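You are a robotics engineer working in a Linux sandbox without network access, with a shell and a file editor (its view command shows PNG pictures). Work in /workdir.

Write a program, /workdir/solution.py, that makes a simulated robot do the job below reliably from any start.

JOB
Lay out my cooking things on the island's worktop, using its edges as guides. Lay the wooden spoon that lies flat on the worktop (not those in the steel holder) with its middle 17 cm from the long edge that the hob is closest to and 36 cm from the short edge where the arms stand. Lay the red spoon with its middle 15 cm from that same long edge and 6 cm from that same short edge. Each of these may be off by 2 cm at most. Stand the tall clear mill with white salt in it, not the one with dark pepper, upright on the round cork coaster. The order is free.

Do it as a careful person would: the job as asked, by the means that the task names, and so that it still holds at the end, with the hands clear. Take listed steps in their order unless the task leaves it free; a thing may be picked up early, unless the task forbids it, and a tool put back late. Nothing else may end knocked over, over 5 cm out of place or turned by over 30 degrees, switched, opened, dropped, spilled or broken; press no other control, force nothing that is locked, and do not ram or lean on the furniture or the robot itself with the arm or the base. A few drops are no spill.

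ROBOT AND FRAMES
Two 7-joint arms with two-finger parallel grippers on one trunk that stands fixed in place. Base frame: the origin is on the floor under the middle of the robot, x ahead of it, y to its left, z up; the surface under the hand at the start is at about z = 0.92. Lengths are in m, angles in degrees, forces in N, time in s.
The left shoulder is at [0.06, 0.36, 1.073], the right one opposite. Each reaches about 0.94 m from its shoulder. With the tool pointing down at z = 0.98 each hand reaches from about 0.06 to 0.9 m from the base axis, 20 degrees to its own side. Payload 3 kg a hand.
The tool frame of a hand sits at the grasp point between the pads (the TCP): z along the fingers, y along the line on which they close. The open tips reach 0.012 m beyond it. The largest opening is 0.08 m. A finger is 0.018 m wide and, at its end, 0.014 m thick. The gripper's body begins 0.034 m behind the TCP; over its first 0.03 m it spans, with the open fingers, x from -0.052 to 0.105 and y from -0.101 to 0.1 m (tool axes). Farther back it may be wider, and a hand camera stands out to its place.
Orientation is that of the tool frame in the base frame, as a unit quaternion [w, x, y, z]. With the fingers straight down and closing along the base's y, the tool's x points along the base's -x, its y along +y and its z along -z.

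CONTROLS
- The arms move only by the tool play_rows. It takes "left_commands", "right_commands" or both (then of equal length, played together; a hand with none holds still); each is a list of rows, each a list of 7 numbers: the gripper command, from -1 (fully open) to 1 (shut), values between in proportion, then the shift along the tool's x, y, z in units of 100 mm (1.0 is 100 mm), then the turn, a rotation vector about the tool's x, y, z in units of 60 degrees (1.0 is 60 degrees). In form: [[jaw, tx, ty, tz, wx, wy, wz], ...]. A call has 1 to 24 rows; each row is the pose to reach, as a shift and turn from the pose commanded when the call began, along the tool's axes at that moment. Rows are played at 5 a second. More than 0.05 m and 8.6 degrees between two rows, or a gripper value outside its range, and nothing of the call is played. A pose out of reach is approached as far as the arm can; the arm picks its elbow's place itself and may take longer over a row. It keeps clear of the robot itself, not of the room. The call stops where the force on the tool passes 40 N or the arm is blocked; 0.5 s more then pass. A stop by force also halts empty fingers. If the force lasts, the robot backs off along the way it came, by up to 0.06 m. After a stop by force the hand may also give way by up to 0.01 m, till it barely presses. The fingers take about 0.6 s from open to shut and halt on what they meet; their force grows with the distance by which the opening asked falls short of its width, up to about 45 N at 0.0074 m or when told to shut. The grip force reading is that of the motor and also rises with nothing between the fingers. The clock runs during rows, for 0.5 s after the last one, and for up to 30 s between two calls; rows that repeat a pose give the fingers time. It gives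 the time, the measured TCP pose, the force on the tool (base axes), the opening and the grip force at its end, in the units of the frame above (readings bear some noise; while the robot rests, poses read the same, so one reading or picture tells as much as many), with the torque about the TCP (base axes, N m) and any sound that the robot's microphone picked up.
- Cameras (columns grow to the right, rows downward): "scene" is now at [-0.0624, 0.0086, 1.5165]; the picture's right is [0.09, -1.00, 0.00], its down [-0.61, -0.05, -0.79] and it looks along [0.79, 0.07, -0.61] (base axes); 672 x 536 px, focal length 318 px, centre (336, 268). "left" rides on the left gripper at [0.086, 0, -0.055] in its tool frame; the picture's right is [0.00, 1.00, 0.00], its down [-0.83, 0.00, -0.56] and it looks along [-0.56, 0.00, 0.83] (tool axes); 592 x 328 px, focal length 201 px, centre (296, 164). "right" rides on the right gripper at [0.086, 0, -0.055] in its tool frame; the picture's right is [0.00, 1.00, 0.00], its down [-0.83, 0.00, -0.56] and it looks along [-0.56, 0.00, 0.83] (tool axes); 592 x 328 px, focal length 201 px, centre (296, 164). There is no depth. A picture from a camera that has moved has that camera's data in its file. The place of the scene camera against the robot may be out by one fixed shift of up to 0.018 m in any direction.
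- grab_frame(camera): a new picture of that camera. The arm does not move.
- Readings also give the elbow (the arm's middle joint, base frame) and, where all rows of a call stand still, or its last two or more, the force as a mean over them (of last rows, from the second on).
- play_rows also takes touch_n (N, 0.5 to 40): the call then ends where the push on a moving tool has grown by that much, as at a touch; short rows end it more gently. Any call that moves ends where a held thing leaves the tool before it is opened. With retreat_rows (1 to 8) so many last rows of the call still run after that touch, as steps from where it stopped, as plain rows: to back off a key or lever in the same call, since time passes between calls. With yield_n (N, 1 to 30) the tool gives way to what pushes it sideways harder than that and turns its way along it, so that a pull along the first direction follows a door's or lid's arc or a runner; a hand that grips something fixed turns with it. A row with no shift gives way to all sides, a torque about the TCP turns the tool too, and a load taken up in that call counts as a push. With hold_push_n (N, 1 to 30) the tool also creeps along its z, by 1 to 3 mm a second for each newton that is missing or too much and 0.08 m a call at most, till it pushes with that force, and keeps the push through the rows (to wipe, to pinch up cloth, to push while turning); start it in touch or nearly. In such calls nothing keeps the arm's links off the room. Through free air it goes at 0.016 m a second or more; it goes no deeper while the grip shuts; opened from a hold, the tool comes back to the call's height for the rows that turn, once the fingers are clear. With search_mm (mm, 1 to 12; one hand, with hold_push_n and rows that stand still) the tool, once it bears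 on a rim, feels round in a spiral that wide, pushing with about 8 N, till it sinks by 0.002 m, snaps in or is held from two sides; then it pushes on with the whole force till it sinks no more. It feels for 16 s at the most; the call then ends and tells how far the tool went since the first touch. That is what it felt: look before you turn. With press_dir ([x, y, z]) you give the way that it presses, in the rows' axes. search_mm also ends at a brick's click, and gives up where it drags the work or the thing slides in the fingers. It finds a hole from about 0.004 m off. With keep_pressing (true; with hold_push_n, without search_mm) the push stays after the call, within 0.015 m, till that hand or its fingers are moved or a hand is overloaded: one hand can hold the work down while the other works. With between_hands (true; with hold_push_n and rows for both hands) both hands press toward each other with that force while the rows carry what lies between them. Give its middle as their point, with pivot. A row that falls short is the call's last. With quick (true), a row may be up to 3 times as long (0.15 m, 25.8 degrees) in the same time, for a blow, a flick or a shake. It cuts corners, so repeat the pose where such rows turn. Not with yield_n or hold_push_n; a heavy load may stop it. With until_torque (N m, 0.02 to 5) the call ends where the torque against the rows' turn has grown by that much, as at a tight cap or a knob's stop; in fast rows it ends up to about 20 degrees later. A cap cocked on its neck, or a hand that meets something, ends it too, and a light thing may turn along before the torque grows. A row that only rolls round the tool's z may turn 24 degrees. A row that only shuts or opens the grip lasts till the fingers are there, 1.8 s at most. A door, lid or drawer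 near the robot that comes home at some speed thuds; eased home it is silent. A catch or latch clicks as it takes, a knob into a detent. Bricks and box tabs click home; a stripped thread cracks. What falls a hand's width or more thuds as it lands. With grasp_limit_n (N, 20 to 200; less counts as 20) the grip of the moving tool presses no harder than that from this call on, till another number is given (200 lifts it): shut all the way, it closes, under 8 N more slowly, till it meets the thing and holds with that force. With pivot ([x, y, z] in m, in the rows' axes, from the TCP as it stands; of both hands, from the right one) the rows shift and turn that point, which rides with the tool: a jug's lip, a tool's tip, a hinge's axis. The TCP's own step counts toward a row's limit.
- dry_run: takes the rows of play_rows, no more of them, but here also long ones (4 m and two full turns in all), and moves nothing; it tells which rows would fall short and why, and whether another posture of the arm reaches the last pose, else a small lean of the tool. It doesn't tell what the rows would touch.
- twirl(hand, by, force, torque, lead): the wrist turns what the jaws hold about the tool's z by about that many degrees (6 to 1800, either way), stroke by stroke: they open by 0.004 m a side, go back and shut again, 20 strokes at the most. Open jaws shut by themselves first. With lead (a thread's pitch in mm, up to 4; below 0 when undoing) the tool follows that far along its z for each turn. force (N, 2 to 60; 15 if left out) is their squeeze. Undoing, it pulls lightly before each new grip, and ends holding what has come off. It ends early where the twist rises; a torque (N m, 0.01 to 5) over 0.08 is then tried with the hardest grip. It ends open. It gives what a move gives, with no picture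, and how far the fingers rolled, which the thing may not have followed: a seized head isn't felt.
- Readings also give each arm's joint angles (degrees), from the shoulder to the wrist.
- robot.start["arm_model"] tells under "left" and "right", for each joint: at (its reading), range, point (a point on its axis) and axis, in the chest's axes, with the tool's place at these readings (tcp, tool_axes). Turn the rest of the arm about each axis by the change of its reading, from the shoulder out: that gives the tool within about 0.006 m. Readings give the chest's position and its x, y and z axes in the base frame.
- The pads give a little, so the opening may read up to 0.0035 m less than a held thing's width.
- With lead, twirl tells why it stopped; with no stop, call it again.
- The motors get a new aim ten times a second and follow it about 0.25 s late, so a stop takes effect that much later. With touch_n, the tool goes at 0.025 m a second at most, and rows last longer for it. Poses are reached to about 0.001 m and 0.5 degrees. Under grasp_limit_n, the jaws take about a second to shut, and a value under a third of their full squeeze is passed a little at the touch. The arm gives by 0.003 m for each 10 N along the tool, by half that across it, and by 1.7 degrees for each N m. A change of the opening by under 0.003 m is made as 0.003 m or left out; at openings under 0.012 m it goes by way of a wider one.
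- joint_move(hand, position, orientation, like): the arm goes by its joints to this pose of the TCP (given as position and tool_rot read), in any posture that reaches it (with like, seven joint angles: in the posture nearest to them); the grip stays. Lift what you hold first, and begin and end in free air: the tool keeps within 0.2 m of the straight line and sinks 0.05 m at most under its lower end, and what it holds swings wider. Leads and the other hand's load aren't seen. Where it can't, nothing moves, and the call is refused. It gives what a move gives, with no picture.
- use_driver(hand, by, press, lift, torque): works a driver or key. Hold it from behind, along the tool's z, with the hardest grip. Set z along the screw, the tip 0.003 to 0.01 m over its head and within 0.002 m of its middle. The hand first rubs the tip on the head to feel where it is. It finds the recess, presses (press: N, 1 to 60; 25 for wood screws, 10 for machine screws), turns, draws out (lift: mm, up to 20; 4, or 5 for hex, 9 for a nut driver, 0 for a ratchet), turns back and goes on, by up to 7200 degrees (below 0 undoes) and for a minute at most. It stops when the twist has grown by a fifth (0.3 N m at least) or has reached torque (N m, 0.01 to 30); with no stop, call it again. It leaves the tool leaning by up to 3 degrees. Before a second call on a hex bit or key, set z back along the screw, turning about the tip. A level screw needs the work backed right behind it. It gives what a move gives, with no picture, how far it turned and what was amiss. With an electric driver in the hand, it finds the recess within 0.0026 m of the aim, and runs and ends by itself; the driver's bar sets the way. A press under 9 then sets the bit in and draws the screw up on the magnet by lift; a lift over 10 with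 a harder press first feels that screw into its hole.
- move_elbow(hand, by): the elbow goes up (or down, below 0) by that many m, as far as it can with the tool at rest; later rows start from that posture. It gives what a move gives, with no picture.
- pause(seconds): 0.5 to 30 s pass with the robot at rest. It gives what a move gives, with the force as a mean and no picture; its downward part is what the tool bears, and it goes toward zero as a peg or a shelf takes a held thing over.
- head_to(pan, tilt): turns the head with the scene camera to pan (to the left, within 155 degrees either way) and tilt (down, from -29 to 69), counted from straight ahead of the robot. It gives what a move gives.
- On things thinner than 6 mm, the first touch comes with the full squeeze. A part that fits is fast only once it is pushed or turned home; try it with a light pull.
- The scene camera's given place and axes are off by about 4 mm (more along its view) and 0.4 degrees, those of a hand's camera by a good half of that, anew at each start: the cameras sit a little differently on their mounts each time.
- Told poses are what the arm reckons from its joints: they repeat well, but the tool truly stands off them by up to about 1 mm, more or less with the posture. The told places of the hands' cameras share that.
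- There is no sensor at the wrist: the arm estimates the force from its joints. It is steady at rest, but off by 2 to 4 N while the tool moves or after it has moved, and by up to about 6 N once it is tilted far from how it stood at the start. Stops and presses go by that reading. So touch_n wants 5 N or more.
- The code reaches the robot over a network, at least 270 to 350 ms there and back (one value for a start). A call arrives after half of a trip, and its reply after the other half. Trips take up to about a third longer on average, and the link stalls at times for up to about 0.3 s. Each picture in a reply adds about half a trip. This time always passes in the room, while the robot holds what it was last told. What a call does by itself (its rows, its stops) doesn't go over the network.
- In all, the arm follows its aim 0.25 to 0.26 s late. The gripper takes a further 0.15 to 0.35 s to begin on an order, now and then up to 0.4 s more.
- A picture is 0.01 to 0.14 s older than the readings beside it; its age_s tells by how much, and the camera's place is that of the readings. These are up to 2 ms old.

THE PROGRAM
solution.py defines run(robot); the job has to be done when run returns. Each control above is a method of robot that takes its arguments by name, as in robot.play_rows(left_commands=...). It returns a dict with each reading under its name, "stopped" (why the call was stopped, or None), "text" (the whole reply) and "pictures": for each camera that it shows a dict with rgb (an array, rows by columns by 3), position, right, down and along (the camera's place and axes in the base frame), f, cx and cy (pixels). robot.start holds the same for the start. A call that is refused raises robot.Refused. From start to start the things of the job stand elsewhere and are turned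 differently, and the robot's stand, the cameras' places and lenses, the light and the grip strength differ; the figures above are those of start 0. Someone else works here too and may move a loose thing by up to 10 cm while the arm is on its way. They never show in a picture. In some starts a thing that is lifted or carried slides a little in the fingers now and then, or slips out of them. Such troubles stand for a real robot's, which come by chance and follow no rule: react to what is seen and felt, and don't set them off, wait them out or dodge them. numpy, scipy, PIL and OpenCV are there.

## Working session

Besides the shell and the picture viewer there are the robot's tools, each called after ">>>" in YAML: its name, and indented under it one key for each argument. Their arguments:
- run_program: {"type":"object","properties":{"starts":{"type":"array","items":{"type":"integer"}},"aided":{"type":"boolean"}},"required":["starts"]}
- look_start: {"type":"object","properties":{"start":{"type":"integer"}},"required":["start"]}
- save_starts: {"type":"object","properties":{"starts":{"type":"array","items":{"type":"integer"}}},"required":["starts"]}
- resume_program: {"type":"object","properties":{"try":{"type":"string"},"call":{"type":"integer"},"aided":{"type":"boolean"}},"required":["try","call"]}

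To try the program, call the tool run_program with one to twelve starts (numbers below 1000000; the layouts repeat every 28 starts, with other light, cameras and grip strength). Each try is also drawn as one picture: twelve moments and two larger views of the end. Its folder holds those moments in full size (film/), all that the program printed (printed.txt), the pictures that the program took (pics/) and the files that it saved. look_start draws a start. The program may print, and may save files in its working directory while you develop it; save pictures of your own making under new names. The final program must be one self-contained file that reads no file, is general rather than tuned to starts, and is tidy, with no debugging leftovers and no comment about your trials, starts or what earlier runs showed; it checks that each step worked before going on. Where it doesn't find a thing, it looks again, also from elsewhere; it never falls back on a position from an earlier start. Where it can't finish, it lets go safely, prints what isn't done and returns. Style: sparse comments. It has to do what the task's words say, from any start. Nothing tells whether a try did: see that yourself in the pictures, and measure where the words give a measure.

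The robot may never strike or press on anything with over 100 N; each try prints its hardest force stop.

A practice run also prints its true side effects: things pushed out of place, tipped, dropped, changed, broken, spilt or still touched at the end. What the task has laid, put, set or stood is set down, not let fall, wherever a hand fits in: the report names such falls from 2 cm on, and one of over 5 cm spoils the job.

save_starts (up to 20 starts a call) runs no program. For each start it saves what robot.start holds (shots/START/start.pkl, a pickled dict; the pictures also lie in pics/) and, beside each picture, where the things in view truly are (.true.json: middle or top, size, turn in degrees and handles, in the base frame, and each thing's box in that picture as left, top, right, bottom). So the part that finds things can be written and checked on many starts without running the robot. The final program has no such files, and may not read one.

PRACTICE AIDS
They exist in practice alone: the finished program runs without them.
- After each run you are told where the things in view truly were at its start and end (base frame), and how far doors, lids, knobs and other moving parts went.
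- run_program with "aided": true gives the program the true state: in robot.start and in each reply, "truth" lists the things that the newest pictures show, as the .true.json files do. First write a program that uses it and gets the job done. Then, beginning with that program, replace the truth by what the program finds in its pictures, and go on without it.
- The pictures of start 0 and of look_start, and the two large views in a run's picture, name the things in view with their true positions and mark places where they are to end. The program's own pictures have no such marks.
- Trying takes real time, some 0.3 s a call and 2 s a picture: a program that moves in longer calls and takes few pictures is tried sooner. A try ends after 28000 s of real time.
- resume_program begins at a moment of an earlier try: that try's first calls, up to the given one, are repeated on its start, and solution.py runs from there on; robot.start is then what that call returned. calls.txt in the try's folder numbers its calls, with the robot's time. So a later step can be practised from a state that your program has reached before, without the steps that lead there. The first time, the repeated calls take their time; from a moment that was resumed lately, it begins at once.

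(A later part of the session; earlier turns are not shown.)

View /workdir/runs/020_start2067/film.png

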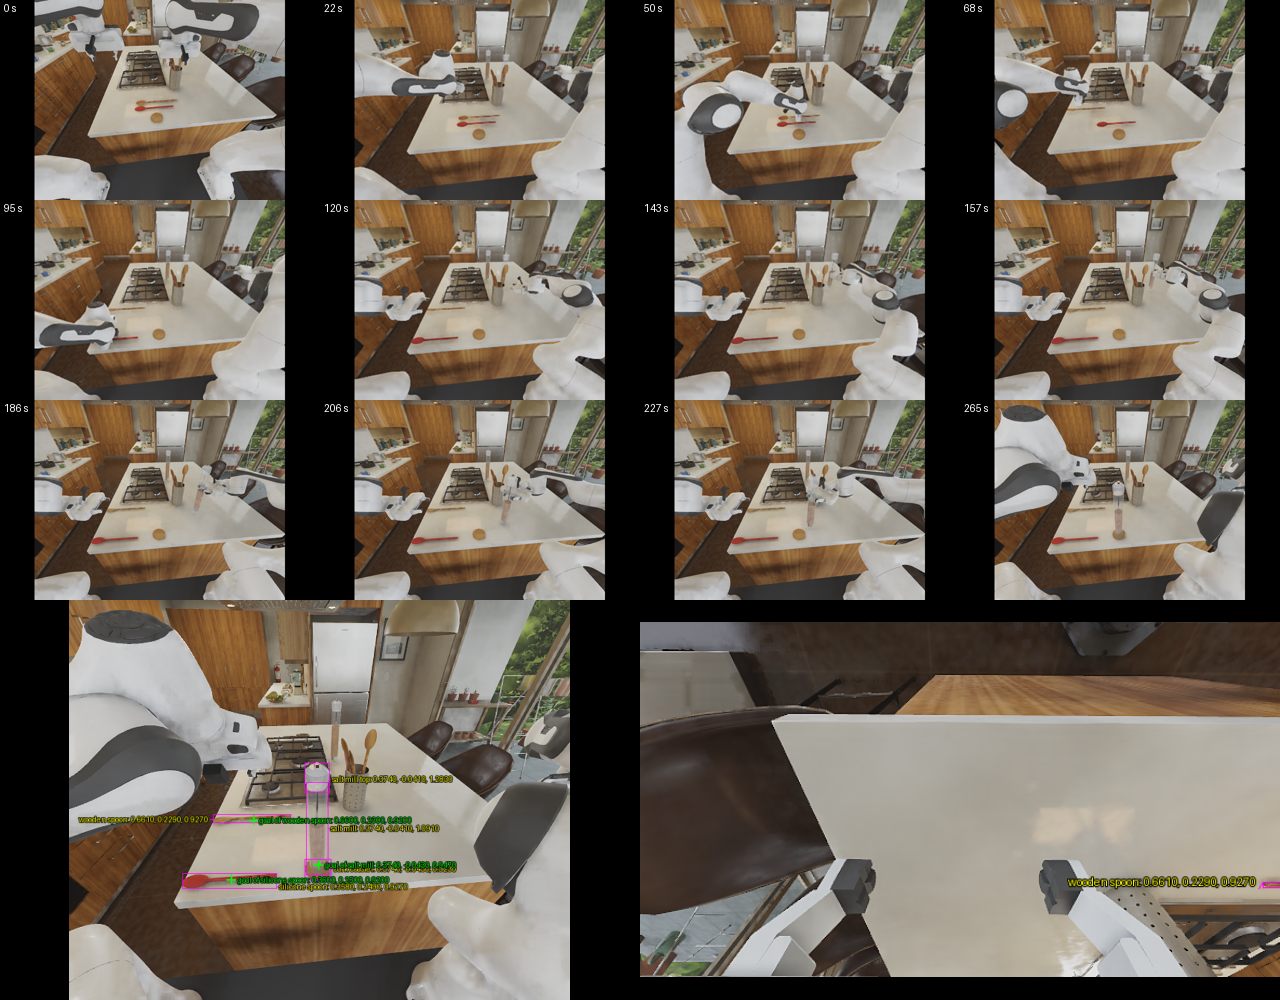

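```bash
cd /workdir && cmp solution.py runs/020_start2067/solution.py && echo "final file is the one tried"; cat runs/018*/printed.txt runs/019*/printed.txt runs/020*/printed.txt | sort | uniq -c
```

```text
final file is the one tried
     28 Done.
```

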